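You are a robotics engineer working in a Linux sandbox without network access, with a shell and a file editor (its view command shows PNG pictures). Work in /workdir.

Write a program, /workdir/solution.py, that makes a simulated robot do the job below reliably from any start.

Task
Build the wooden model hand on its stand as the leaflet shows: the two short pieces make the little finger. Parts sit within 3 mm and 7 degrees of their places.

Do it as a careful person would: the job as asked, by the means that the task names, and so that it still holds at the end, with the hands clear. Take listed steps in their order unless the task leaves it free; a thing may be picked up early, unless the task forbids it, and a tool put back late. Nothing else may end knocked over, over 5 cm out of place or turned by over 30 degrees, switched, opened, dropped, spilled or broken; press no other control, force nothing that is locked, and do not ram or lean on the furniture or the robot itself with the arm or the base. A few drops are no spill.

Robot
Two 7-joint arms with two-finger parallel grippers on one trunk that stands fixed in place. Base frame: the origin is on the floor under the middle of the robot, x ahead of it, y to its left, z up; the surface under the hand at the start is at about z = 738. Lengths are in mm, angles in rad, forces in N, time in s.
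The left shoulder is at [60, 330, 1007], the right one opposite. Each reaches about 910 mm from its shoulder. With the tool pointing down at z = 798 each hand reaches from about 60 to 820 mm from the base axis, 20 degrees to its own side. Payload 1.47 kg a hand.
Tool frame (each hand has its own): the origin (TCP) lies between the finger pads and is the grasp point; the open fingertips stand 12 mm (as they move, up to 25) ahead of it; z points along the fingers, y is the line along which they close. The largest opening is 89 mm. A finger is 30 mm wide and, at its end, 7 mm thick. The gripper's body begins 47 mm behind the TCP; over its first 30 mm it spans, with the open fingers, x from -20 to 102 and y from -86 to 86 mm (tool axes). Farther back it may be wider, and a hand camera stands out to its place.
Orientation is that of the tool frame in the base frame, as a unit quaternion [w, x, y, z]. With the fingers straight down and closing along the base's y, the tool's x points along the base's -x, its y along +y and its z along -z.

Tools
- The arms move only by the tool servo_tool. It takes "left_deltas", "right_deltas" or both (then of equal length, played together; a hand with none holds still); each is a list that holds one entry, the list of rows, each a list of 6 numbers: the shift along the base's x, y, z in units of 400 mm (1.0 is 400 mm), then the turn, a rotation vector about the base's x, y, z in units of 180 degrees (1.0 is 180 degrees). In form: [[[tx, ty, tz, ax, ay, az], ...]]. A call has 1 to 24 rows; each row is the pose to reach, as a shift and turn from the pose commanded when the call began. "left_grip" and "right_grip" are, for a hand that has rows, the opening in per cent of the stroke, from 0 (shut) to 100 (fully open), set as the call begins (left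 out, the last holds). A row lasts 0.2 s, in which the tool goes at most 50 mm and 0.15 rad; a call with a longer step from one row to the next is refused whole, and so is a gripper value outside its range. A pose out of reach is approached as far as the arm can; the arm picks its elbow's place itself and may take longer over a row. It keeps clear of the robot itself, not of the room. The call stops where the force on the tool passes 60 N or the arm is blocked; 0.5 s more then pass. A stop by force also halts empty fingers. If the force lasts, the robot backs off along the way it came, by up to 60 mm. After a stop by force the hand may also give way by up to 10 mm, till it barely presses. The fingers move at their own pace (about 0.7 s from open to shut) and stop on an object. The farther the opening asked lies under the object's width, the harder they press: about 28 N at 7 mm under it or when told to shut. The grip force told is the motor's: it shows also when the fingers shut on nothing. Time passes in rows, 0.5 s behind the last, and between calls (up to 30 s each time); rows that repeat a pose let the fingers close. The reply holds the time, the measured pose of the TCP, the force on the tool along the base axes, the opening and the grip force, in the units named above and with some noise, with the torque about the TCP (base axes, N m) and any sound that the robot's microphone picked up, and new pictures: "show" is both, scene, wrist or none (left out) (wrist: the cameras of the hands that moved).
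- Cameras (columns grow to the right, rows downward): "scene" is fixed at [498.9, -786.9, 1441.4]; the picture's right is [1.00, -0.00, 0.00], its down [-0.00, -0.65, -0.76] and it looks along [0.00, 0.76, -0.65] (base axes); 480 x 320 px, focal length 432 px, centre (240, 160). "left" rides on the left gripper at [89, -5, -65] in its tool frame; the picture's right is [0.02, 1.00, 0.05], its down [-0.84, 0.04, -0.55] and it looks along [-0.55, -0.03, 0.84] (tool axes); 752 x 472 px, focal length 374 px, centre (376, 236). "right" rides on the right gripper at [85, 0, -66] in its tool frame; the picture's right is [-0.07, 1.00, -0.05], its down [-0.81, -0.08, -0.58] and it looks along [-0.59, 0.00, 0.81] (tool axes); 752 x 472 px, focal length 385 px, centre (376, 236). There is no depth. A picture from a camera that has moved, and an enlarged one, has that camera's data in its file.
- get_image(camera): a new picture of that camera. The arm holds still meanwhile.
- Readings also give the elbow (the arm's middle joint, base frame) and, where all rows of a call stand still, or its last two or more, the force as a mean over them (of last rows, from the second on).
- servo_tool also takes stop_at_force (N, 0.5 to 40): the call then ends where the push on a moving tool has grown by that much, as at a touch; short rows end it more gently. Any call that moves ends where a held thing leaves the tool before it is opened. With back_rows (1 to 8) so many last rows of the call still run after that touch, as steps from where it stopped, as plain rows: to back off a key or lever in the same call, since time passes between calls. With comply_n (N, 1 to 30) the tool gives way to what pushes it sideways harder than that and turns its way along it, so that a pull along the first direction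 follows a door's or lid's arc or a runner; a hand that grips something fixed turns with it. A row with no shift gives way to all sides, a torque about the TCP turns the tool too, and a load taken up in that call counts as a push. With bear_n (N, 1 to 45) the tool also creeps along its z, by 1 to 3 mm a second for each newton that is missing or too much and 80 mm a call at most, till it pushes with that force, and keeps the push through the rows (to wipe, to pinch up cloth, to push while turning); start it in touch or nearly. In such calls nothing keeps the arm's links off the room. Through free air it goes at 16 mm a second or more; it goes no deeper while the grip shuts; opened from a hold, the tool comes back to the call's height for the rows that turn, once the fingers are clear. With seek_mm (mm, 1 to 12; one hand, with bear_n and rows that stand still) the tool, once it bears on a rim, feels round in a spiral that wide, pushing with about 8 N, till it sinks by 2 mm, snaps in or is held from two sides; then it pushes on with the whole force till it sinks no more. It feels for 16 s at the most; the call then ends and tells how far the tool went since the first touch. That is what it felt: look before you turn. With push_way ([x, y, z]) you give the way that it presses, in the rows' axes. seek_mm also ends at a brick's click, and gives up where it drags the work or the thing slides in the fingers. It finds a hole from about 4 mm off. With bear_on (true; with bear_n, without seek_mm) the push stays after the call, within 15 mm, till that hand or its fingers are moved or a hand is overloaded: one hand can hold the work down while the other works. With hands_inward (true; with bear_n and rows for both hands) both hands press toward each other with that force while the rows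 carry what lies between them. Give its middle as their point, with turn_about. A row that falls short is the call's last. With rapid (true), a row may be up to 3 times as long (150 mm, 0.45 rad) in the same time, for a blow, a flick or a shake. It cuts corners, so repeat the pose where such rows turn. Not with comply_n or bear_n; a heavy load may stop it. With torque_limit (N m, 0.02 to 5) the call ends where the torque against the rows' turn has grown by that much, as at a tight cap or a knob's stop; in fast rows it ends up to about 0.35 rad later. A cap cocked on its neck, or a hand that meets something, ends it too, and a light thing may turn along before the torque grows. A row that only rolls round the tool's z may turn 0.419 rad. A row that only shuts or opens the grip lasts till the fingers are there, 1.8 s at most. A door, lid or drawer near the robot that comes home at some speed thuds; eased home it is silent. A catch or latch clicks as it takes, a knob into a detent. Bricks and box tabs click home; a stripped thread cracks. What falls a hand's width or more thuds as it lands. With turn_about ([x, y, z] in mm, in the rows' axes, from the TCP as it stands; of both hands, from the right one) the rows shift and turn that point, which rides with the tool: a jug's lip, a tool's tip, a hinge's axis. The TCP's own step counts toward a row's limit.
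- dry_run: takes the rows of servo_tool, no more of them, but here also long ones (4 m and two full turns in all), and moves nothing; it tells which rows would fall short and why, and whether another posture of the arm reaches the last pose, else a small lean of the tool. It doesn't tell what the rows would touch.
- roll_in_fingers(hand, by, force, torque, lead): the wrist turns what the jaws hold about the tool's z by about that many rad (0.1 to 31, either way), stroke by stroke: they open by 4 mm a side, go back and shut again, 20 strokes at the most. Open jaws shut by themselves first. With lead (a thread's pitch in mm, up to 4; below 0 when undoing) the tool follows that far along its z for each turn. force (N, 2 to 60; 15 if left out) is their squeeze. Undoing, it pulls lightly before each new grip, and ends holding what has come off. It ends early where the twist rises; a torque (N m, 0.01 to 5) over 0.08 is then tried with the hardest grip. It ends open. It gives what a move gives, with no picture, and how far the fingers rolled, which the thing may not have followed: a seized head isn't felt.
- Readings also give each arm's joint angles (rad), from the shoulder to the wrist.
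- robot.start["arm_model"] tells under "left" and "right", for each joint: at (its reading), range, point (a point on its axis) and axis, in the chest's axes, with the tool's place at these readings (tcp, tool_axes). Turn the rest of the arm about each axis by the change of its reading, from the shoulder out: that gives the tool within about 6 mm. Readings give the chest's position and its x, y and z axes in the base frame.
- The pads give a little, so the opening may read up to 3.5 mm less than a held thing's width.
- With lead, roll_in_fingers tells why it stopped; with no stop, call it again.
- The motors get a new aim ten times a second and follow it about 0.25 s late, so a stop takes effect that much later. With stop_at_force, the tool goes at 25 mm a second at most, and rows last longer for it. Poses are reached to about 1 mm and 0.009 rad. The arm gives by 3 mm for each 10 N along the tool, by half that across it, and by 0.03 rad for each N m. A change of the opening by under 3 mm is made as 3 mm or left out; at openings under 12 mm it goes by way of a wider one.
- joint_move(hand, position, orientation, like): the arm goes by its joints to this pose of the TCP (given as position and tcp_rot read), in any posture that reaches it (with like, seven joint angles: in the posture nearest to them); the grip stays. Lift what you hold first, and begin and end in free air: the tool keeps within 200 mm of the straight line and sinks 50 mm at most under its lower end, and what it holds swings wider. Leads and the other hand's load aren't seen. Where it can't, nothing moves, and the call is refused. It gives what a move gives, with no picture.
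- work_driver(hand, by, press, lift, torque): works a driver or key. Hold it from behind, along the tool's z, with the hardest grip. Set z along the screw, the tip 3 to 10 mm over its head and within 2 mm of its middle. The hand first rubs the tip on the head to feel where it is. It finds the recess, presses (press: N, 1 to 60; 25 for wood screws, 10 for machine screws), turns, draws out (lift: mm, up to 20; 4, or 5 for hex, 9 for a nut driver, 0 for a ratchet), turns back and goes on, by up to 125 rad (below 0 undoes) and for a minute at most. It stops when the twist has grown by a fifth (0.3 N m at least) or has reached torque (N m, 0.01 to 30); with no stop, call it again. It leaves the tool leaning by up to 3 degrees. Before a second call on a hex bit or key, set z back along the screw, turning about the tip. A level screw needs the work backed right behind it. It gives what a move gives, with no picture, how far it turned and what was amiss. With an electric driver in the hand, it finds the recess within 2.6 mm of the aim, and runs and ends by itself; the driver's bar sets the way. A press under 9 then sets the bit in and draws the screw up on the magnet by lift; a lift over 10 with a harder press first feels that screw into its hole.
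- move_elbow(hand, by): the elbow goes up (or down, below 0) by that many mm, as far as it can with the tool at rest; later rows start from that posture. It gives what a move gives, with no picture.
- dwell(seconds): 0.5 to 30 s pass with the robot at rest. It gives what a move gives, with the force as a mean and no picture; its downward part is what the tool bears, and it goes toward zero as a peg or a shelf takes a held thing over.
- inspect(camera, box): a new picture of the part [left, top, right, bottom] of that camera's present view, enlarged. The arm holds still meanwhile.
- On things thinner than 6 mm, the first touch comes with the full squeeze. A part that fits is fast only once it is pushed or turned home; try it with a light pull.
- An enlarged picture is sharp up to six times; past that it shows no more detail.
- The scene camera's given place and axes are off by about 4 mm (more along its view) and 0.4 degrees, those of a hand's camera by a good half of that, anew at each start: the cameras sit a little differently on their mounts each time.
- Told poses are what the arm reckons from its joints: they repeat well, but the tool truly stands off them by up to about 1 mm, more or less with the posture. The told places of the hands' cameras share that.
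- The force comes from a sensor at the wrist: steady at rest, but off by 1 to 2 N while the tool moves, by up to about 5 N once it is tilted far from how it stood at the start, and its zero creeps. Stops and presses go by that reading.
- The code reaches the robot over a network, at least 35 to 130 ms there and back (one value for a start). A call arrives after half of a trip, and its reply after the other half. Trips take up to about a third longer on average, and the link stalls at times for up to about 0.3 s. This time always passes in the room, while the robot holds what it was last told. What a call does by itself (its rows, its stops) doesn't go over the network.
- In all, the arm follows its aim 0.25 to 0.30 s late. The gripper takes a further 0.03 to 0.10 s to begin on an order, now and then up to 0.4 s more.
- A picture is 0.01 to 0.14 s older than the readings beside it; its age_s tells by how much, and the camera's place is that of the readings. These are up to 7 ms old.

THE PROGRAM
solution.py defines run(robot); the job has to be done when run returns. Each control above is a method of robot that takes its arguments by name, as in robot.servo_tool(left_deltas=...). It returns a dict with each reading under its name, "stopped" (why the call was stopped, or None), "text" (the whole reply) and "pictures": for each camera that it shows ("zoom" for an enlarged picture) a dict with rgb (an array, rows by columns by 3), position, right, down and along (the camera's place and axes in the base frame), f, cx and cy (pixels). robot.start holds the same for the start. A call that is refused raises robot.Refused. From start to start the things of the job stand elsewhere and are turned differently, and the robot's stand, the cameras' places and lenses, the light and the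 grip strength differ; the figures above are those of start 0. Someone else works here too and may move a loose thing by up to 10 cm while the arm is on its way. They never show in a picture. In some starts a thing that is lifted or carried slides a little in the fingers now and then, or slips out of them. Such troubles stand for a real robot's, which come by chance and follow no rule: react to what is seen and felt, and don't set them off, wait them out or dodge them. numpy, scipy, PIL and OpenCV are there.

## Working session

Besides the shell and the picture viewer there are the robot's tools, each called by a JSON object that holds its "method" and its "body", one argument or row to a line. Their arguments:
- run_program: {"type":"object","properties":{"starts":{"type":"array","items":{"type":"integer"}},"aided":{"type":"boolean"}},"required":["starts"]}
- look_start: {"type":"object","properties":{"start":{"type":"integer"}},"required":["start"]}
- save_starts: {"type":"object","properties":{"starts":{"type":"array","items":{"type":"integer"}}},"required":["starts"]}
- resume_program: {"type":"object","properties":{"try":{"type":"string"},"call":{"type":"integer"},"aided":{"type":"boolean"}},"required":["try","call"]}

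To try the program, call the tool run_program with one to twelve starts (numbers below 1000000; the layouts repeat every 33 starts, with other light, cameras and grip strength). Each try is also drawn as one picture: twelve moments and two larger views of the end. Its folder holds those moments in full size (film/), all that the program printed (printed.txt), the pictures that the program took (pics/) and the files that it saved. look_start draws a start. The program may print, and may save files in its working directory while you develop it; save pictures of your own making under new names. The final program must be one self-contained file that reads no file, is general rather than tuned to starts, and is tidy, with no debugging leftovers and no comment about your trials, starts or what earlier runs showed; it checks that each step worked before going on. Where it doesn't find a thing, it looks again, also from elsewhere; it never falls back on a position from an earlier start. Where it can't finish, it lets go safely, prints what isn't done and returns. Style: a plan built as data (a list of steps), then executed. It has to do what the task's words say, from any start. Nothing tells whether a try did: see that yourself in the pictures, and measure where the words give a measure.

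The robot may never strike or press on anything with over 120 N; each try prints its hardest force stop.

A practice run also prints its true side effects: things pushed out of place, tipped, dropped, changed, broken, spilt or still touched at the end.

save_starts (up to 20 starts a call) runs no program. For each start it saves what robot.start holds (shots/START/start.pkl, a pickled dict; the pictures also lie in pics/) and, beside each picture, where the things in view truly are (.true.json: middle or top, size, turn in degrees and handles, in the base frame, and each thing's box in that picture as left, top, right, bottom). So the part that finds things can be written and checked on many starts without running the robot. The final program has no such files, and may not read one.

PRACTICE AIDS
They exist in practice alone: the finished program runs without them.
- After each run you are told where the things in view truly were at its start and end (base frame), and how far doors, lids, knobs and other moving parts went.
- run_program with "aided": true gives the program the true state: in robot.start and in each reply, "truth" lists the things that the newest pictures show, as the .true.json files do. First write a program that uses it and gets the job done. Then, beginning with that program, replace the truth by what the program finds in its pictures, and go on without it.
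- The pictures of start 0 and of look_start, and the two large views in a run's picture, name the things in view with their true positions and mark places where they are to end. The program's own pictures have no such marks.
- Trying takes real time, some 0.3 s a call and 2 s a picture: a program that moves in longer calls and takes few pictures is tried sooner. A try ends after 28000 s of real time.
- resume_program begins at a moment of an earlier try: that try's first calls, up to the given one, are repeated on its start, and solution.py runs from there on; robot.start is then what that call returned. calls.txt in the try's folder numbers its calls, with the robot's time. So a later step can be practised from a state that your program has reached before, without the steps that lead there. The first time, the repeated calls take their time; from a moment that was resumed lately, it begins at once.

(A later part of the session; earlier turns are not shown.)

{"method": "run_program", "body": {
  "starts": [600,603,606,609,612,615,618,621,624,627,630,635]
}}

```text
start 600: the program ran to its end; ended at 773 s after 461 calls; force stops 0; side effects: none; picture: runs/044_start600/film.png
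truly, at the start (base frame, mm): wrist stand middle [613.0, 169.0, 781.0], turned -23.0 degrees; wooden palm middle [755.0, -26.0, 797.0], turned 89.0 degrees; long finger joint middle [757.0, 183.0, 773.0], turned -163.0 degrees; long fingertip middle [474.0, 115.0, 774.0], turned -109.0 degrees; long finger joint middle [631.0, 326.0, 773.0], turned -109.0 degrees; long fingertip middle [424.0, 173.0, 774.0], turned -21.0 degrees; long finger joint middle [724.0, 143.0, 773.0], turned -99.0 degrees; long fingertip middle [761.0, 238.0, 774.0], turned 47.0 degrees; short finger joint middle [367.0, 144.0, 767.0], turned 27.0 degrees; short fingertip middle [470.0, 370.0, 768.0], turned 101.0 degrees; thick thumb middle [792.0, 129.0, 778.0], turned 84.0 degrees; peg board middle [495.0, 275.0, 759.0], turned -51.0 degrees; leaflet middle [792.0, 413.0, 886.0], turned -25.0 degrees
truly, at the end (base frame, mm): wrist stand middle [569.0, 125.0, 781.0], turned -23.0 degrees; wooden palm middle [562.0, 128.0, 843.0], turned -24.0 degrees; long finger joint middle [579.0, 121.0, 898.0], turned -164.0 degrees; long fingertip middle [579.0, 121.0, 934.0], turned 148.0 degrees; long finger joint middle [559.0, 129.0, 902.0], turned -132.0 degrees; long fingertip middle [559.0, 130.0, 938.0], turned 16.0 degrees; long finger joint middle [539.0, 138.0, 897.0], turned -107.0 degrees; long fingertip middle [539.0, 138.0, 933.0], turned 38.0 degrees; short finger joint middle [599.0, 111.0, 886.0], turned 33.0 degrees; short fingertip middle [599.0, 111.0, 910.0], turned 55.0 degrees; thick thumb middle [507.0, 152.0, 854.0], turned 83.0 degrees; peg board middle [495.0, 275.0, 759.0], turned -51.0 degrees; light switch rocker middle [779.0, 624.0, 1202.0], turned to 7.0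 degrees (shut -7.0, open 7.0); door lever middle [463.0, 890.0, 1030.0], turned to -0.0 degrees (shut 0.0, open 40.0)
truly, parts that move: light switch rocker turns from -7 (shut) to 7 (open) degrees: 7 at the start, 7 to 7 on the way, 7 at the end; door lever turns from 0 (shut) to 40 (open) degrees: -0 at the start, -0 to -0 on the way, -0 at the end
palm: the stand is no longer where it was
little finger's tip: the short tip is no longer in the fingers
The hand is built.

start 603: the program ran to its end; ended at 822 s after 504 calls; force stops 0; side effects: none; picture: runs/044_start603/film.png
truly, at the start (base frame, mm): wrist stand middle [596.0, 461.0, 764.0], turned -105.0 degrees; wooden palm middle [732.0, 466.0, 781.0], turned 78.0 degrees; long finger joint middle [328.0, 505.0, 756.0], turned 178.0 degrees; long fingertip middle [429.0, 485.0, 770.0], turned 46.0 degrees; long finger joint middle [552.0, 256.0, 756.0], turned 117.0 degrees; long fingertip middle [616.0, 353.0, 757.0], turned -175.0 degrees; long finger joint middle [357.0, 276.0, 756.0], turned 15.0 degrees; long fingertip middle [311.0, 472.0, 757.0], turned 121.0 degrees; short finger joint middle [478.0, 334.0, 750.0], turned -77.0 degrees; short fingertip middle [422.0, 334.0, 739.0], turned 79.0 degrees; thick thumb middle [819.0, 514.0, 761.0], turned 135.0 degrees; peg board middle [375.0, 439.0, 742.0], turned -23.0 degrees; leaflet middle [571.0, 683.0, 867.0], turned -10.0 degrees
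truly, at the end (base frame, mm): wrist stand middle [596.0, 461.0, 764.0], turned -105.0 degrees; wooden palm middle [595.0, 454.0, 828.0], turned 75.0 degrees; long finger joint middle [600.0, 472.0, 884.0], turned -18.0 degrees; long fingertip middle [588.0, 429.0, 920.0], turned 76.0 degrees; long finger joint middle [588.0, 429.0, 883.0], turned -154.0 degrees; long fingertip middle [594.0, 451.0, 926.0], turned -175.0 degrees; long finger joint middle [594.0, 450.0, 889.0], turned -1.0 degrees; long fingertip middle [600.0, 472.0, 921.0], turned 135.0 degrees; short finger joint middle [605.0, 493.0, 872.0], turned -7.0 degrees; short fingertip middle [605.0, 493.0, 896.0], turned -161.0 degrees; thick thumb middle [579.0, 395.0, 840.0], turned 93.0 degrees; peg board middle [375.0, 439.0, 742.0], turned -23.0 degrees; leaflet middle [571.0, 683.0, 867.0], turned -10.0 degrees; light switch rocker middle [488.0, 874.0, 1185.0], turned to 7.0 degrees (shut -7.0, open 7.0)
truly, parts that move: light switch rocker turns from -7 (shut) to 7 (open) degrees: 7 at the start, 7 to 7 on the way, 7 at the end; door lever turns from 0 (shut) to 40 (open) degrees: -0 at the start, -0 to -0 on the way, -0 at the end
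ring finger's tip: the long tip is no longer in the fingers
ring finger's tip: the long tip had to be pushed into the open
The hand is built.

start 606: the program ran to its end; ended at 542 s after 389 calls; force stops 0; side effects: none; picture: runs/044_start606/film.png
truly, at the start (base frame, mm): wrist stand middle [361.0, -129.0, 768.0], turned -70.0 degrees; wooden palm middle [545.0, -34.0, 783.0], turned -133.0 degrees; long finger joint middle [502.0, 188.0, 760.0], turned 111.0 degrees; long fingertip middle [620.0, 74.0, 745.0], turned -83.0 degrees; long finger joint middle [411.0, 71.0, 772.0], turned 162.0 degrees; long fingertip middle [368.0, 90.0, 761.0], turned 119.0 degrees; long finger joint middle [369.0, -24.0, 760.0], turned -32.0 degrees; long fingertip middle [327.0, 91.0, 761.0], turned 72.0 degrees; short finger joint middle [506.0, 106.0, 766.0], turned -59.0 degrees; short fingertip middle [511.0, -112.0, 755.0], turned 139.0 degrees; thick thumb middle [504.0, -159.0, 765.0], turned 136.0 degrees; grooved post middle [463.0, -382.0, 820.0], turned -110.0 degrees; peg board middle [492.0, 83.0, 747.0], turned -81.0 degrees; grooved post middle [521.0, -403.0, 820.0], turned -110.0 degrees; post holder middle [521.0, -403.0, 748.0], turned -110.0 degrees; sight stem middle [579.0, -424.0, 769.0], turned -110.0 degrees
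truly, at the end (base frame, mm): wrist stand middle [361.0, -129.0, 768.0], turned -70.0 degrees; wooden palm middle [359.0, -123.0, 827.0], turned -71.0 degrees; long finger joint middle [351.0, -100.0, 879.0], turned 55.0 degrees; long fingertip middle [350.0, -100.0, 914.0], turned 140.0 degrees; long finger joint middle [358.0, -120.0, 884.0], turned 124.0 degrees; long fingertip middle [365.0, -139.0, 915.0], turned 94.0 degrees; long finger joint middle [365.0, -140.0, 880.0], turned -103.0 degrees; long fingertip middle [358.0, -120.0, 919.0], turned 31.0 degrees; short finger joint middle [371.0, -159.0, 869.0], turned -100.0 degrees; short fingertip middle [371.0, -159.0, 891.0], turned 115.0 degrees; thick thumb middle [340.0, -69.0, 838.0], turned -148.0 degrees; grooved post middle [463.0, -382.0, 820.0], turned -110.0 degrees; grooved post middle [521.0, -403.0, 820.0], turned -110.0 degrees; peep sight middle [360.0, -457.0, 758.0], turned -70.0 degrees; post holder middle [521.0, -403.0, 748.0], turned -110.0 degrees; sight stem middle [579.0, -424.0, 769.0], turned -110.0 degrees
The hand is built.

start 609: the program ran to its end; ended at 577 s after 390 calls; force stops 0; side effects: none; picture: runs/044_start609/film.png
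truly, at the start (base frame, mm): wrist stand middle [621.0, -79.0, 775.0], turned 69.0 degrees; wooden palm middle [705.0, -276.0, 791.0], turned -118.0 degrees; long finger joint middle [520.0, -234.0, 767.0], turned -59.0 degrees; long fingertip middle [528.0, -28.0, 768.0], turned 122.0 degrees; long finger joint middle [476.0, -83.0, 767.0], turned 152.0 degrees; long fingertip middle [367.0, 11.0, 768.0], turned 140.0 degrees; long finger joint middle [695.0, 16.0, 767.0], turned 38.0 degrees; long fingertip middle [407.0, 54.0, 768.0], turned -133.0 degrees; short finger joint middle [584.0, 221.0, 761.0], turned -101.0 degrees; short fingertip middle [440.0, -46.0, 761.0], turned 42.0 degrees; thick thumb middle [713.0, -64.0, 771.0], turned 173.0 degrees; peg board middle [524.0, 94.0, 753.0], turned 114.0 degrees
truly, at the end (base frame, mm): wrist stand middle [621.0, -79.0, 775.0], turned 69.0 degrees; wooden palm middle [624.0, -72.0, 838.0], turned -111.0 degrees; long finger joint middle [633.0, -48.0, 893.0], turned -93.0 degrees; long fingertip middle [633.0, -48.0, 930.0], turned 116.0 degrees; long finger joint middle [625.0, -69.0, 898.0], turned 11.0 degrees; long fingertip middle [625.0, -69.0, 935.0], turned -6.0 degrees; long finger joint middle [617.0, -90.0, 894.0], turned 151.0 degrees; long fingertip middle [617.0, -90.0, 931.0], turned 71.0 degrees; short finger joint middle [609.0, -110.0, 882.0], turned -76.0 degrees; short fingertip middle [610.0, -110.0, 906.0], turned -98.0 degrees; thick thumb middle [645.0, -15.0, 850.0], turned 123.0 degrees; door lever middle [746.0, 670.0, 1024.0], turned to -0.0 degrees (shut 0.0, open 40.0); peep sight middle [691.0, -463.0, 764.0], turned -64.0 degrees
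truly, parts that move: door lever turns from 0 (shut) to 40 (open) degrees: -0 at the start, -0 to -0 on the way, -0 at the end
The hand is built.

start 612: the program ran to its end; ended at 613 s after 393 calls; force stops 0; side effects: none; picture: runs/044_start612/film.png
truly, at the start (base frame, mm): wrist stand middle [516.0, -198.0, 765.0], turned -163.0 degrees; wooden palm middle [651.0, -295.0, 780.0], turned 174.0 degrees; long finger joint middle [325.0, -12.0, 757.0], turned -136.0 degrees; long fingertip middle [552.0, 217.0, 758.0], turned 87.0 degrees; long finger joint middle [387.0, -125.0, 757.0], turned -75.0 degrees; long fingertip middle [365.0, -83.0, 758.0], turned -46.0 degrees; long finger joint middle [316.0, 91.0, 757.0], turned -65.0 degrees; long fingertip middle [276.0, 49.0, 758.0], turned -24.0 degrees; short finger joint middle [497.0, -18.0, 752.0], turned -176.0 degrees; short fingertip middle [455.0, -243.0, 752.0], turned 96.0 degrees; thick thumb middle [671.0, -72.0, 762.0], turned 28.0 degrees; peg board middle [465.0, 70.0, 744.0], turned -66.0 degrees; grooved post middle [632.0, -371.0, 817.0], turned -101.0 degrees; grooved post middle [693.0, -382.0, 817.0], turned -101.0 degrees; leaflet middle [805.0, 32.0, 865.0], turned -47.0 degrees; post holder middle [693.0, -382.0, 745.0], turned -101.0 degrees
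truly, at the end (base frame, mm): wrist stand middle [516.0, -198.0, 765.0], turned -163.0 degrees; wooden palm middle [509.0, -199.0, 825.0], turned 17.0 degrees; long finger joint middle [527.0, -194.0, 878.0], turned -164.0 degrees; long fingertip middle [527.0, -194.0, 912.0], turned 59.0 degrees; long finger joint middle [506.0, -200.0, 882.0], turned -88.0 degrees; long fingertip middle [507.0, -200.0, 916.0], turned -74.0 degrees; long finger joint middle [486.0, -207.0, 877.0], turned -108.0 degrees; long fingertip middle [486.0, -206.0, 911.0], turned -66.0 degrees; short finger joint middle [546.0, -188.0, 866.0], turned 172.0 degrees; short fingertip middle [546.0, -188.0, 889.0], turned 8.0 degrees; thick thumb middle [454.0, -216.0, 836.0], turned -75.0 degrees; grooved post middle [632.0, -371.0, 817.0], turned -101.0 degrees
The hand is built.

start 615: the program ran to its end; ended at 510 s after 342 calls; force stops 0; side effects: none; picture: runs/044_start615/film.png
truly, at the start (base frame, mm): wrist stand middle [653.0, 139.0, 767.0], turned 156.0 degrees; wooden palm middle [514.0, 8.0, 783.0], turned -2.0 degrees; long finger joint middle [359.0, 42.0, 771.0], turned -152.0 degrees; long fingertip middle [386.0, 36.0, 772.0], turned 148.0 degrees; long finger joint middle [629.0, 29.0, 760.0], turned 127.0 degrees; long fingertip middle [554.0, 242.0, 761.0], turned -3.0 degrees; long finger joint middle [418.0, 40.0, 760.0], turned -21.0 degrees; long fingertip middle [415.0, 363.0, 761.0], turned 111.0 degrees; short finger joint middle [278.0, 119.0, 754.0], turned -129.0 degrees; short fingertip middle [388.0, 327.0, 755.0], turned 32.0 degrees; thick thumb middle [595.0, 219.0, 764.0], turned -81.0 degrees; peg board middle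 [399.0, 128.0, 747.0], turned -35.0 degrees; leaflet middle [697.0, 341.0, 878.0], turned -33.0 degrees; peep sight middle [769.0, -231.0, 758.0], turned 22.0 degrees; grooved post middle [853.0, -95.0, 820.0], turned 16.0 degrees; sight stem middle [836.0, -35.0, 769.0], turned 16.0 degrees
truly, at the end (base frame, mm): wrist stand middle [653.0, 139.0, 767.0], turned 156.0 degrees; wooden palm middle [646.0, 141.0, 826.0], turned -22.0 degrees; long finger joint middle [662.0, 135.0, 878.0], turned -159.0 degrees; long fingertip middle [624.0, 151.0, 912.0], turned 171.0 degrees; long finger joint middle [624.0, 151.0, 877.0], turned 135.0 degrees; long fingertip middle [644.0, 143.0, 916.0], turned -25.0 degrees; long finger joint middle [643.0, 143.0, 882.0], turned -13.0 degrees; long fingertip middle [663.0, 135.0, 912.0], turned 118.0 degrees; short finger joint middle [682.0, 127.0, 867.0], turned 72.0 degrees; short fingertip middle [682.0, 127.0, 889.0], turned 10.0 degrees; thick thumb middle [594.0, 163.0, 837.0], turned -104.0 degrees; light switch rocker middle [701.0, 556.0, 1190.0], turned to 7.0 degrees (shut -7.0, open 7.0); leaflet middle [697.0, 341.0, 878.0], turned -33.0 degrees; door lever middle [387.0, 824.0, 1018.0], turned to -0.0 degrees (shut 0.0, open 40.0)
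truly, parts that move: door lever turns from 0 (shut) to 40 (open) degrees: -0 at the start, -0 to -0 on the way, -0 at the end; light switch rocker turns from -7 (shut) to 7 (open) degrees: 7 at the start, 7 to 7 on the way, 7 at the end
The hand is built.

start 618: the program ran to its end; ended at 519 s after 356 calls; force stops 0; side effects: none; picture: runs/044_start618/film.png
truly, at the start (base frame, mm): wrist stand middle [620.0, 200.0, 776.0], turned 151.0 degrees; wooden palm middle [818.0, 147.0, 792.0], turned 150.0 degrees; long finger joint middle [543.0, 80.0, 769.0], turned -81.0 degrees; long fingertip middle [451.0, 318.0, 769.0], turned -119.0 degrees; long finger joint middle [341.0, 213.0, 769.0], turned -33.0 degrees; long fingertip middle [576.0, 274.0, 769.0], turned 169.0 degrees; long finger joint middle [393.0, 234.0, 769.0], turned -134.0 degrees; long fingertip middle [453.0, 364.0, 769.0], turned 74.0 degrees; short finger joint middle [483.0, 121.0, 763.0], turned 98.0 degrees; short fingertip middle [739.0, 69.0, 763.0], turned 137.0 degrees; thick thumb middle [649.0, 12.0, 773.0], turned -108.0 degrees; peg board middle [485.0, 249.0, 755.0], turned -31.0 degrees; leaflet middle [774.0, 365.0, 879.0], turned -30.0 degrees
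truly, at the end (base frame, mm): wrist stand middle [620.0, 200.0, 776.0], turned 151.0 degrees; wooden palm middle [627.0, 196.0, 836.0], turned 151.0 degrees; long finger joint middle [648.0, 184.0, 888.0], turned -81.0 degrees; long fingertip middle [630.0, 195.0, 928.0], turned -149.0 degrees; long finger joint middle [611.0, 205.0, 889.0], turned 56.0 degrees; long fingertip middle [611.0, 205.0, 924.0], turned 140.0 degrees; long finger joint middle [630.0, 195.0, 893.0], turned -134.0 degrees; long fingertip middle [648.0, 184.0, 923.0], turned 45.0 degrees; short finger joint middle [593.0, 215.0, 878.0], turned -82.0 degrees; short fingertip middle [593.0, 215.0, 900.0], turned 123.0 degrees; thick thumb middle [677.0, 168.0, 847.0], turned -98.0 degrees; light switch rocker middle [735.0, 626.0, 1199.0], turned to 7.0 degrees (shut -7.0, open 7.0); peg board middle [485.0, 249.0, 755.0], turned -31.0 degrees; door lever middle [401.0, 870.0, 1026.0], turned to -0.0 degrees (shut 0.0, open 40.0); leaflet middle [774.0, 365.0, 879.0], turned -30.0 degrees
truly, parts that move: light switch rocker turns from -7 (shut) to 7 (open) degrees: 7 at the start, 7 to 7 on the way, 7 at the end; door lever turns from 0 (shut) to 40 (open) degrees: -0 at the start, -0 to -0 on the way, -0 at the end
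The hand is built.

start 621: the program ran to its end; ended at 491 s after 338 calls; force stops 0; side effects: none; picture: runs/044_start621/film.png
truly, at the start (base frame, mm): wrist stand middle [575.0, 240.0, 780.0], turned -40.0 degrees; wooden palm middle [720.0, 61.0, 797.0], turned -125.0 degrees; long finger joint middle [405.0, 447.0, 773.0], turned 17.0 degrees; long fingertip middle [682.0, 152.0, 774.0], turned -162.0 degrees; long finger joint middle [470.0, 172.0, 773.0], turned -49.0 degrees; long fingertip middle [330.0, 231.0, 774.0], turned -103.0 degrees; long finger joint middle [387.0, 249.0, 785.0], turned 156.0 degrees; long fingertip middle [614.0, 68.0, 774.0], turned -58.0 degrees; short finger joint middle [539.0, 350.0, 767.0], turned 87.0 degrees; short fingertip middle [303.0, 279.0, 767.0], turned -167.0 degrees; thick thumb middle [485.0, 139.0, 777.0], turned -24.0 degrees; peg board middle [434.0, 327.0, 758.0], turned -32.0 degrees; leaflet middle [743.0, 462.0, 883.0], turned -29.0 degrees; grooved post middle [851.0, 23.0, 831.0], turned -20.0 degrees; peep sight middle [808.0, -68.0, 769.0], turned -28.0 degrees
truly, at the end (base frame, mm): wrist stand middle [575.0, 240.0, 780.0], turned -40.0 degrees; wooden palm middle [569.0, 245.0, 845.0], turned -39.0 degrees; long finger joint middle [584.0, 233.0, 901.0], turned -67.0 degrees; long fingertip middle [567.0, 247.0, 942.0], turned 145.0 degrees; long finger joint middle [566.0, 247.0, 905.0], turned -88.0 degrees; long fingertip middle [584.0, 233.0, 938.0], turned 128.0 degrees; long finger joint middle [549.0, 261.0, 900.0], turned 131.0 degrees; long fingertip middle [549.0, 261.0, 937.0], turned -66.0 degrees; short finger joint middle [601.0, 219.0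, 889.0], turned 3.0 degrees; short fingertip middle [601.0, 219.0, 913.0], turned -10.0 degrees; thick thumb middle [522.0, 283.0, 856.0], turned -13.0 degrees; peg board middle [434.0, 327.0, 758.0], turned -32.0 degrees; light switch rocker middle [690.0, 701.0, 1201.0], turned to 7.0 degrees (shut -7.0, open 7.0); leaflet middle [743.0, 462.0, 883.0], turned -29.0 degrees
truly, parts that move: light switch rocker turns from -7 (shut) to 7 (open) degrees: 7 at the start, 7 to 7 on the way, 7 at the end
The hand is built.

start 624: the program ran to its end; ended at 665 s after 385 calls; force stops 0; side effects: none; picture: runs/044_start624/film.png
truly, at the start (base frame, mm): wrist stand middle [534.0, -98.0, 767.0], turned -75.0 degrees; wooden palm middle [527.0, -229.0, 784.0], turned 29.0 degrees; long finger joint middle [577.0, 98.0, 772.0], turned -45.0 degrees; long fingertip middle [351.0, 195.0, 761.0], turned -39.0 degrees; long finger joint middle [445.0, 131.0, 772.0], turned 124.0 degrees; long fingertip middle [351.0, 115.0, 761.0], turned -72.0 degrees; long finger joint middle [453.0, 173.0, 772.0], turned 167.0 degrees; long fingertip middle [479.0, 53.0, 761.0], turned 15.0 degrees; short finger joint middle [351.0, -188.0, 754.0], turned 107.0 degrees; short fingertip middle [308.0, 178.0, 755.0], turned -45.0 degrees; thick thumb middle [400.0, -182.0, 764.0], turned 96.0 degrees; grooved post middle [465.0, -390.0, 819.0], turned -95.0 degrees; peg board middle [488.0, 132.0, 746.0], turned -83.0 degrees; grooved post middle [527.0, -396.0, 819.0], turned -95.0 degrees; post holder middle [527.0, -396.0, 747.0], turned -95.0 degrees; sight stem middle [588.0, -401.0, 768.0], turned -95.0 degrees
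truly, at the end (base frame, mm): wrist stand middle [534.0, -98.0, 767.0], turned -75.0 degrees; wooden palm middle [537.0, -105.0, 829.0], turned 105.0 degrees; long finger joint middle [532.0, -88.0, 883.0], turned -74.0 degrees; long fingertip middle [543.0, -129.0, 917.0], turned 5.0 degrees; long finger joint middle [543.0, -129.0, 882.0], turned -179.0 degrees; long fingertip middle [538.0, -108.0, 922.0], turned -2.0 degrees; long finger joint middle [538.0, -108.0, 887.0], turned -133.0 degrees; long fingertip middle [532.0, -87.0, 918.0], turned 75.0 degrees; short finger joint middle [526.0, -67.0, 871.0], turned 92.0 degrees; short fingertip middle [527.0, -67.0, 894.0], turned 0.0 degrees; thick thumb middle [552.0, -162.0, 840.0], turned 179.0 degrees; grooved post middle [465.0, -390.0, 819.0], turned -95.0 degrees; grooved post middle [527.0, -396.0, 819.0], turned -95.0 degrees; peep sight middle [356.0, -486.0, 759.0], turned -74.0 degrees; post holder middle [527.0, -396.0, 747.0], turned -95.0 degrees; sight stem middle [588.0, -401.0, 768.0], turned -95.0 degrees
palm: the palm does not sit in the fingers as it did
The hand is built.

start 627: the program ran to its end; ended at 531 s after 366 calls; force stops 0; side effects: none; picture: runs/044_start627/film.png
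truly, at the start (base frame, mm): wrist stand middle [641.0, -176.0, 770.0], turned 92.0 degrees; wooden palm middle [710.0, -268.0, 788.0], turned 46.0 degrees; long finger joint middle [393.0, -69.0, 762.0], turned -94.0 degrees; long fingertip middle [478.0, -163.0, 764.0], turned -6.0 degrees; long finger joint middle [473.0, 99.0, 762.0], turned 154.0 degrees; long fingertip middle [585.0, 161.0, 764.0], turned 152.0 degrees; long finger joint middle [637.0, -52.0, 762.0], turned 53.0 degrees; long fingertip middle [585.0, 16.0, 776.0], turned -32.0 degrees; short finger joint middle [466.0, -107.0, 756.0], turned 127.0 degrees; short fingertip middle [431.0, 66.0, 757.0], turned -150.0 degrees; thick thumb middle [536.0, -39.0, 780.0], turned 70.0 degrees; peg board middle [516.0, 6.0, 748.0], turned -69.0 degrees; grooved post middle [736.0, -408.0, 820.0], turned -64.0 degrees
truly, at the end (base frame, mm): wrist stand middle [641.0, -176.0, 770.0], turned 92.0 degrees; wooden palm middle [641.0, -183.0, 837.0], turned 92.0 degrees; long finger joint middle [641.0, -187.0, 900.0], turned -33.0 degrees; long fingertip middle [641.0, -187.0, 938.0], turned 85.0 degrees; long finger joint middle [642.0, -210.0, 894.0], turned -160.0 degrees; long fingertip middle [641.0, -163.0, 934.0], turned -162.0 degrees; long finger joint middle [641.0, -163.0, 895.0], turned 115.0 degrees; long fingertip middle [642.0, -210.0, 933.0], turned -1.0 degrees; short finger joint middle [640.0, -141.0, 883.0], turned -157.0 degrees; short fingertip middle [640.0, -141.0, 908.0], turned -148.0 degrees; thick thumb middle [643.0, -247.0, 849.0], turned 127.0 degrees; door lever middle [693.0, 612.0, 1018.0], turned to -0.0 degrees (shut 0.0, open 40.0)
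truly, parts that move: door turns from 0 (shut) to 100 (open) degrees: 0 at the start, 0 to 0 on the way, 0 at the end; door lever turns from 0 (shut) to 40 (open) degrees: -0 at the start, -0 to -0 on the way, -0 at the end
The hand is built.

start 630: the program ran to its end; ended at 633 s after 418 calls; force stops 0; side effects: none; picture: runs/044_start630/film.png
truly, at the start (base frame, mm): wrist stand middle [626.0, -78.0, 767.0], turned 95.0 degrees; wooden palm middle [816.0, -179.0, 782.0], turned -96.0 degrees; long finger joint middle [574.0, 128.0, 771.0], turned 175.0 degrees; long fingertip middle [636.0, 329.0, 744.0], turned -146.0 degrees; long finger joint middle [552.0, 10.0, 759.0], turned 167.0 degrees; long fingertip middle [471.0, -34.0, 760.0], turned -100.0 degrees; long finger joint middle [517.0, 46.0, 771.0], turned -50.0 degrees; long fingertip middle [517.0, -12.0, 760.0], turned 1.0 degrees; short finger joint middle [638.0, 139.0, 754.0], turned -15.0 degrees; short fingertip middle [699.0, 88.0, 754.0], turned 124.0 degrees; thick thumb middle [712.0, 12.0, 764.0], turned 29.0 degrees; peg board middle [520.0, 102.0, 746.0], turned -46.0 degrees
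truly, at the end (base frame, mm): wrist stand middle [626.0, -78.0, 767.0], turned 95.0 degrees; wooden palm middle [626.0, -71.0, 827.0], turned -85.0 degrees; long finger joint middle [625.0, -68.0, 884.0], turned 105.0 degrees; long fingertip middle [624.0, -47.0, 914.0], turned 40.0 degrees; long finger joint middle [627.0, -89.0, 880.0], turned -53.0 degrees; long fingertip middle [627.0, -90.0, 915.0], turned 145.0 degrees; long finger joint middle [623.0, -47.0, 879.0], turned -104.0 degrees; long fingertip middle [625.0, -68.0, 918.0], turned -129.0 degrees; short finger joint middle [629.0, -110.0, 868.0], turned -129.0 degrees; short fingertip middle [629.0, -110.0, 891.0], turned -170.0 degrees; thick thumb middle [621.0, -14.0, 838.0], turned -5.0 degrees; door lever middle [649.0, 734.0, 1017.0], turned to -0.0 degrees (shut 0.0, open 40.0)
truly, parts that move: door lever turns from 0 (shut) to 40 (open) degrees: -0 at the start, -0 to -0 on the way, -0 at the end
index finger's tip: the long tip is no longer in the fingers
The hand is built.

start 635: the program ran to its end; ended at 1175 s after 658 calls; force stops 0; side effects: none; picture: runs/044_start635/film.png
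truly, at the start (base frame, mm): wrist stand middle [660.0, -107.0, 774.0], turned -62.0 degrees; wooden palm middle [756.0, -295.0, 790.0], turned 5.0 degrees; long finger joint middle [506.0, -30.0, 767.0], turned 146.0 degrees; long fingertip middle [538.0, -108.0, 768.0], turned -131.0 degrees; long finger joint middle [440.0, -141.0, 767.0], turned -160.0 degrees; long fingertip middle [600.0, -180.0, 768.0], turned 32.0 degrees; long finger joint middle [514.0, 69.0, 778.0], turned -161.0 degrees; long fingertip middle [520.0, 140.0, 768.0], turned 106.0 degrees; short finger joint middle [578.0, 175.0, 762.0], turned 87.0 degrees; short fingertip middle [552.0, -289.0, 762.0], turned 166.0 degrees; thick thumb middle [607.0, -234.0, 771.0], turned 155.0 degrees; peg board middle [448.0, 22.0, 754.0], turned -46.0 degrees; peep sight middle [700.0, -444.0, 766.0], turned 22.0 degrees; grooved post middle [796.0, -406.0, 828.0], turned -35.0 degrees; grooved post middle [832.0, -355.0, 828.0], turned -35.0 degrees; post holder middle [832.0, -355.0, 756.0], turned -35.0 degrees
truly, at the end (base frame, mm): wrist stand middle [660.0, -107.0, 774.0], turned -62.0 degrees; wooden palm middle [657.0, -101.0, 833.0], turned -61.0 degrees; long finger joint middle [665.0, -116.0, 885.0], turned -90.0 degrees; long fingertip middle [666.0, -116.0, 918.0], turned 93.0 degrees; long finger joint middle [655.0, -98.0, 888.0], turned 104.0 degrees; long fingertip middle [655.0, -98.0, 922.0], turned -29.0 degrees; long finger joint middle [645.0, -80.0, 884.0], turned -148.0 degrees; long fingertip middle [646.0, -80.0, 918.0], turned 30.0 degrees; short finger joint middle [675.0, -134.0, 873.0], turned 161.0 degrees; short fingertip middle [675.0, -134.0, 895.0],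 turned 120.0 degrees; thick thumb middle [629.0, -51.0, 843.0], turned 74.0 degrees; door lever middle [664.0, 654.0, 1026.0], turned to -0.0 degrees (shut 0.0, open 40.0); peep sight middle [700.0, -444.0, 766.0], turned 22.0 degrees; grooved post middle [796.0, -406.0, 828.0], turned -35.0 degrees
truly, parts that move: door lever turns from 0 (shut) to 40 (open) degrees: -0 at the start, -0 to -0 on the way, -0 at the end; light switch rocker turns from -7 (shut) to 7 (open) degrees: 7 at the start, 7 to 7 on the way, 7 at the end
index finger's joint: the long joint is no longer in the fingers
ring finger's joint: the long joint had to be pushed into the open
ring finger's joint: the long joint is no longer in the fingers
ring finger's joint: no grip on the long joint is in reach
ring finger's joint: no grip on the long joint is in reach
ring finger's joint: no grip on the long joint is in reach
The hand is built.
```

```bash
cd /workdir && md5sum solution.py && wc -l solution.py && cat > /tmp/r044.txt <<'EOF'
600 569 125 781 -23 562 128 843 -24 579 121 898 579 121 934 559 129 902 559 130 938 539 138 897 539 138 933 599 111 886 599 111 910 507 152 854
603 596 461 764 -105 595 454 828 75 600 472 884 588 429 920 588 429 883 594 451 926 594 450 889 600 472 921 605 493 872 605 493 896 579 395 840
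606 361 -129 768 -70 359 -123 827 -71 351 -100 879 350 -100 914 358 -120 884 365 -139 915 365 -140 880 358 -120 919 371 -159 869 371 -159 891 340 -69 838
609 621 -79 775 69 624 -72 838 -111 633 -48 893 633 -48 930 625 -69 898 625 -69 935 617 -90 894 617 -90 931 609 -110 882 610 -110 906 645 -15 850
612 516 -198 765 -163 509 -199 825 17 527 -194 878 527 -194 912 506 -200 882 507 -200 916 486 -207 877 486 -206 911 546 -188 866 546 -188 889 454 -216 836
615 653 139 767 156 646 141 826 -22 662 135 878 624 151 912 624 151 877 644 143 916 643 143 882 663 135 912 682 127 867 682 127 889 594 163 837
618 620 200 776 151 627 196 836 151 648 184 888 630 195 928 611 205 889 611 205 924 630 195 893 648 184 923 593 215 878 593 215 900 677 168 847
621 575 240 780 -40 569 245 845 -39 584 233 901 567 247 942 566 247 905 584 233 938 549 261 900 549 261 937 601 219 889 601 219 913 522 283 856
624 534 -98 767 -75 537 -105 829 105 532 -88 883 543 -129 917 543 -129 882 538 -108 922 538 -108 887 532 -87 918 526 -67 871 527 -67 894 552 -162 840
627 641 -176 770 92 641 -183 837 92 641 -187 900 641 -187 938 642 -210 894 641 -163 934 641 -163 895 642 -210 933 640 -141 883 640 -141 908 643 -247 849
630 626 -78 767 95 626 -71 827 -85 625 -68 884 624 -47 914 627 -89 880 627 -90 915 623 -47 879 625 -68 918 629 -110 868 629 -110 891 621 -14 838
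635 660 -107 774 -62 657 -101 833 -61 665 -116 885 666 -116 918 655 -98 888 655 -98 922 645 -80 884 646 -80 918 675 -134 873 675 -134 895 629 -51 843
EOF
cat dev/chk.py; python3 dev/chk.py /tmp/r044.txt
```

```text
b74a2c6bf669f15c02cc9044aecd15d0  solution.py
2164 solution.py
exec(open('/workdir/dev/lib.py').read())
# stand xyz yaw | palm xyz yaw | LJ LT LJ LT LJ LT SJ ST thumb
D='''511 711 64 775 68 708 58 834 68 700 36 886 708 55 925 707 55 890 715 74 921 715 74 887 700 36 920 723 93 875 723 93 897 687 5 845
512 602 -4 771 -58 598 2 832 -58 597 5 890 608 -13 922 585 23 885 585 23 921 608 -13 886 597 5 926 619 -32 875 619 -32 898 567 52 843
513 516 -198 765 -163 509 -200 825 17 526 -194 878 526 -194 912 506 -200 882 506 -200 916 486 -207 877 486 -207 911 546 -188 866 546 -188 889 454 -217 836
514 710 -211 772 105 708 -204 830 -73 713 -221 881 713 -221 915 701 -182 880 701 -182 914 707 -201 885 707 -201 918 719 -240 870 719 -240 892 692 -151 840
515 606 148 760 -53 602 154 821 -54 600 156 879 613 139 910 587 174 874 588 174 909 612 139 875 600 156 914 625 122 863 625 122 886 568 201 832
516 653 139 767 156 646 142 826 -24 663 135 878 624 151 912 624 151 877 663 135 912 644 143 882 644 143 916 681 126 867 681 126 889 595 164 837
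517 650 63 776 -8 658 62 842 172 638 65 901 661 61 943 684 58 900 638 65 939 661 62 905 684 58 938 616 68 888 615 68 913 720 53 854
518 666 -207 770 -170 659 -208 834 11 655 -209 895 678 -205 928 678 -205 891 634 -213 927 633 -213 890 656 -209 932 699 -200 878 699 -200 902 599 -220 845
519 620 200 776 151 627 196 836 150 648 184 888 630 195 928 611 205 889 612 206 924 630 195 893 648 184 923 594 216 878 594 216 900 677 168 847
520 700 2 763 -120 704 8 825 -122 694 -7 880 694 -7 915 717 30 879 706 11 919 705 11 884 717 30 914 683 -25 868 683 -25 891 734 59 836
521 700 -47 783 154 707 -50 850 153 710 -52 914 710 -52 953 732 -62 908 732 -62 947 689 -41 909 689 -41 948 669 -31 896 669 -31 922 764 -79 862'''
if len(sys.argv)>1: D=open(sys.argv[1]).read().strip()
K=['long joint','long tip']*3+['short joint','short tip','thumb']
for l in D.split('\n'):
    v=np.array(l.split(),float); st,sy,py,P=v[1:4],v[4],v[8],v[9:].reshape(-1,3); best=None
    for s in np.arange(.9,1.1,.002):
        stand=Part('stand',shift(st-s*HEIGHT['stand']/2*Z)@turn(np.radians(py)*Z)); palm=Part('palm',stand.seat(PLAN[0],s))
        e=[min(np.linalg.norm(carry(palm.seat(t,s),s*HEIGHT[t.kind]/2*Z)-p) for p,k in zip(P,K) if k==t.kind) for t in PLAN[1:]]
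        if not best or np.sum(np.square(e))<best[0]: best=(np.sum(np.square(e)),s,e)
    print(int(v[0]),'scale %.3f'%best[1],'palm yaw off %.0f'%((py-sy+90)%180-90),'worst %.1f mm'%max(best[2]),np.round(best[2],1))
600 scale 0.992 palm yaw off -1 worst 2.4 mm [2.4 0.3 0.4 0.5 1.1 0.5 0.6 0.5 1.1]
603 scale 1.018 palm yaw off 0 worst 1.4 mm [1.1 0.8 1.2 1.1 0.4 0.9 1.4 1.2 0.7]
606 scale 0.950 palm yaw off -1 worst 1.3 mm [1.3 0.7 1.  1.3 0.8 1.  1.  0.6 1.1]
609 scale 1.010 palm yaw off 0 worst 1.8 mm [1.8 0.3 0.5 0.7 0.5 0.2 0.4 0.6 1. ]
612 scale 0.954 palm yaw off 0 worst 1.8 mm [1.8 0.4 1.2 1.4 1.  1.3 1.5 1.4 1. ]
615 scale 0.942 palm yaw off 2 worst 1.5 mm [1.5 0.5 0.4 0.7 0.8 0.5 0.7 0.7 1. ]
618 scale 0.958 palm yaw off 0 worst 2.2 mm [2.2 0.8 0.8 0.3 0.4 0.8 0.8 0.2 0.8]
621 scale 1.024 palm yaw off 1 worst 0.8 mm [0.7 0.4 0.3 0.3 0.4 0.4 0.8 0.4 0.4]
624 scale 0.980 palm yaw off 0 worst 1.9 mm [1.9 0.7 1.3 0.9 0.3 0.8 1.3 1.1 1.4]
627 scale 1.062 palm yaw off 0 worst 1.4 mm [1.  1.1 0.9 1.4 0.6 1.1 0.9 1.4 0.6]
630 scale 0.956 palm yaw off 0 worst 1.5 mm [1.2 0.5 0.6 0.5 1.2 0.9 0.8 1.5 1.2]
635 scale 0.936 palm yaw off 1 worst 2.3 mm [2.3 0.4 0.2 0.5 0.6 1.  0.4 1.2 1. ]
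```

```bash
cd /workdir && python3 -m py_compile solution.py && echo compiled; grep -nE "open\(|truth|pickle|imwrite|\.save\(|np\.load|import os|DEBUG|TODO" solution.py; echo ---; grep -niE "#.*(trial|earlier run|start [0-9]|run [0-9])" solution.py; echo ---; sed -n 1,30p solution.py; ls -d */ | head -40
```

```text
compiled
---
---
"""Builds the wooden model hand on its stand.

The parts are found by fitting their outlines to pictures from several sides.
Grasps and paths are searched with a model of the arms and of what stands on
the table. Lengths are in mm, angles in rad; a pose is a 4 x 4 matrix.
"""
import contextlib
import functools
import itertools
from collections import Counter, namedtuple

import cv2
import numpy as np
from scipy import ndimage
from scipy.sparse.csgraph import dijkstra
from scipy.spatial import ConvexHull
from scipy.spatial.transform import Rotation

# ---------------------------------------------------------------- geometry

X, Y, Z = np.eye(3)


def first(candidates):
    """The first candidate that is not empty, or None."""
    return next(filter(None, candidates), None)


def unit(v):
    return v / np.maximum(np.linalg.norm(v, axis=-1, keepdims=True), 1e-9)
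__pycache__/
dev/
pics/
runs/
shots/
src/
src_v1/
src_v10/
src_v2/
src_v3/
src_v4/
src_v5/
src_v6/
src_v7/
src_v8/
src_v9/
start0/
```

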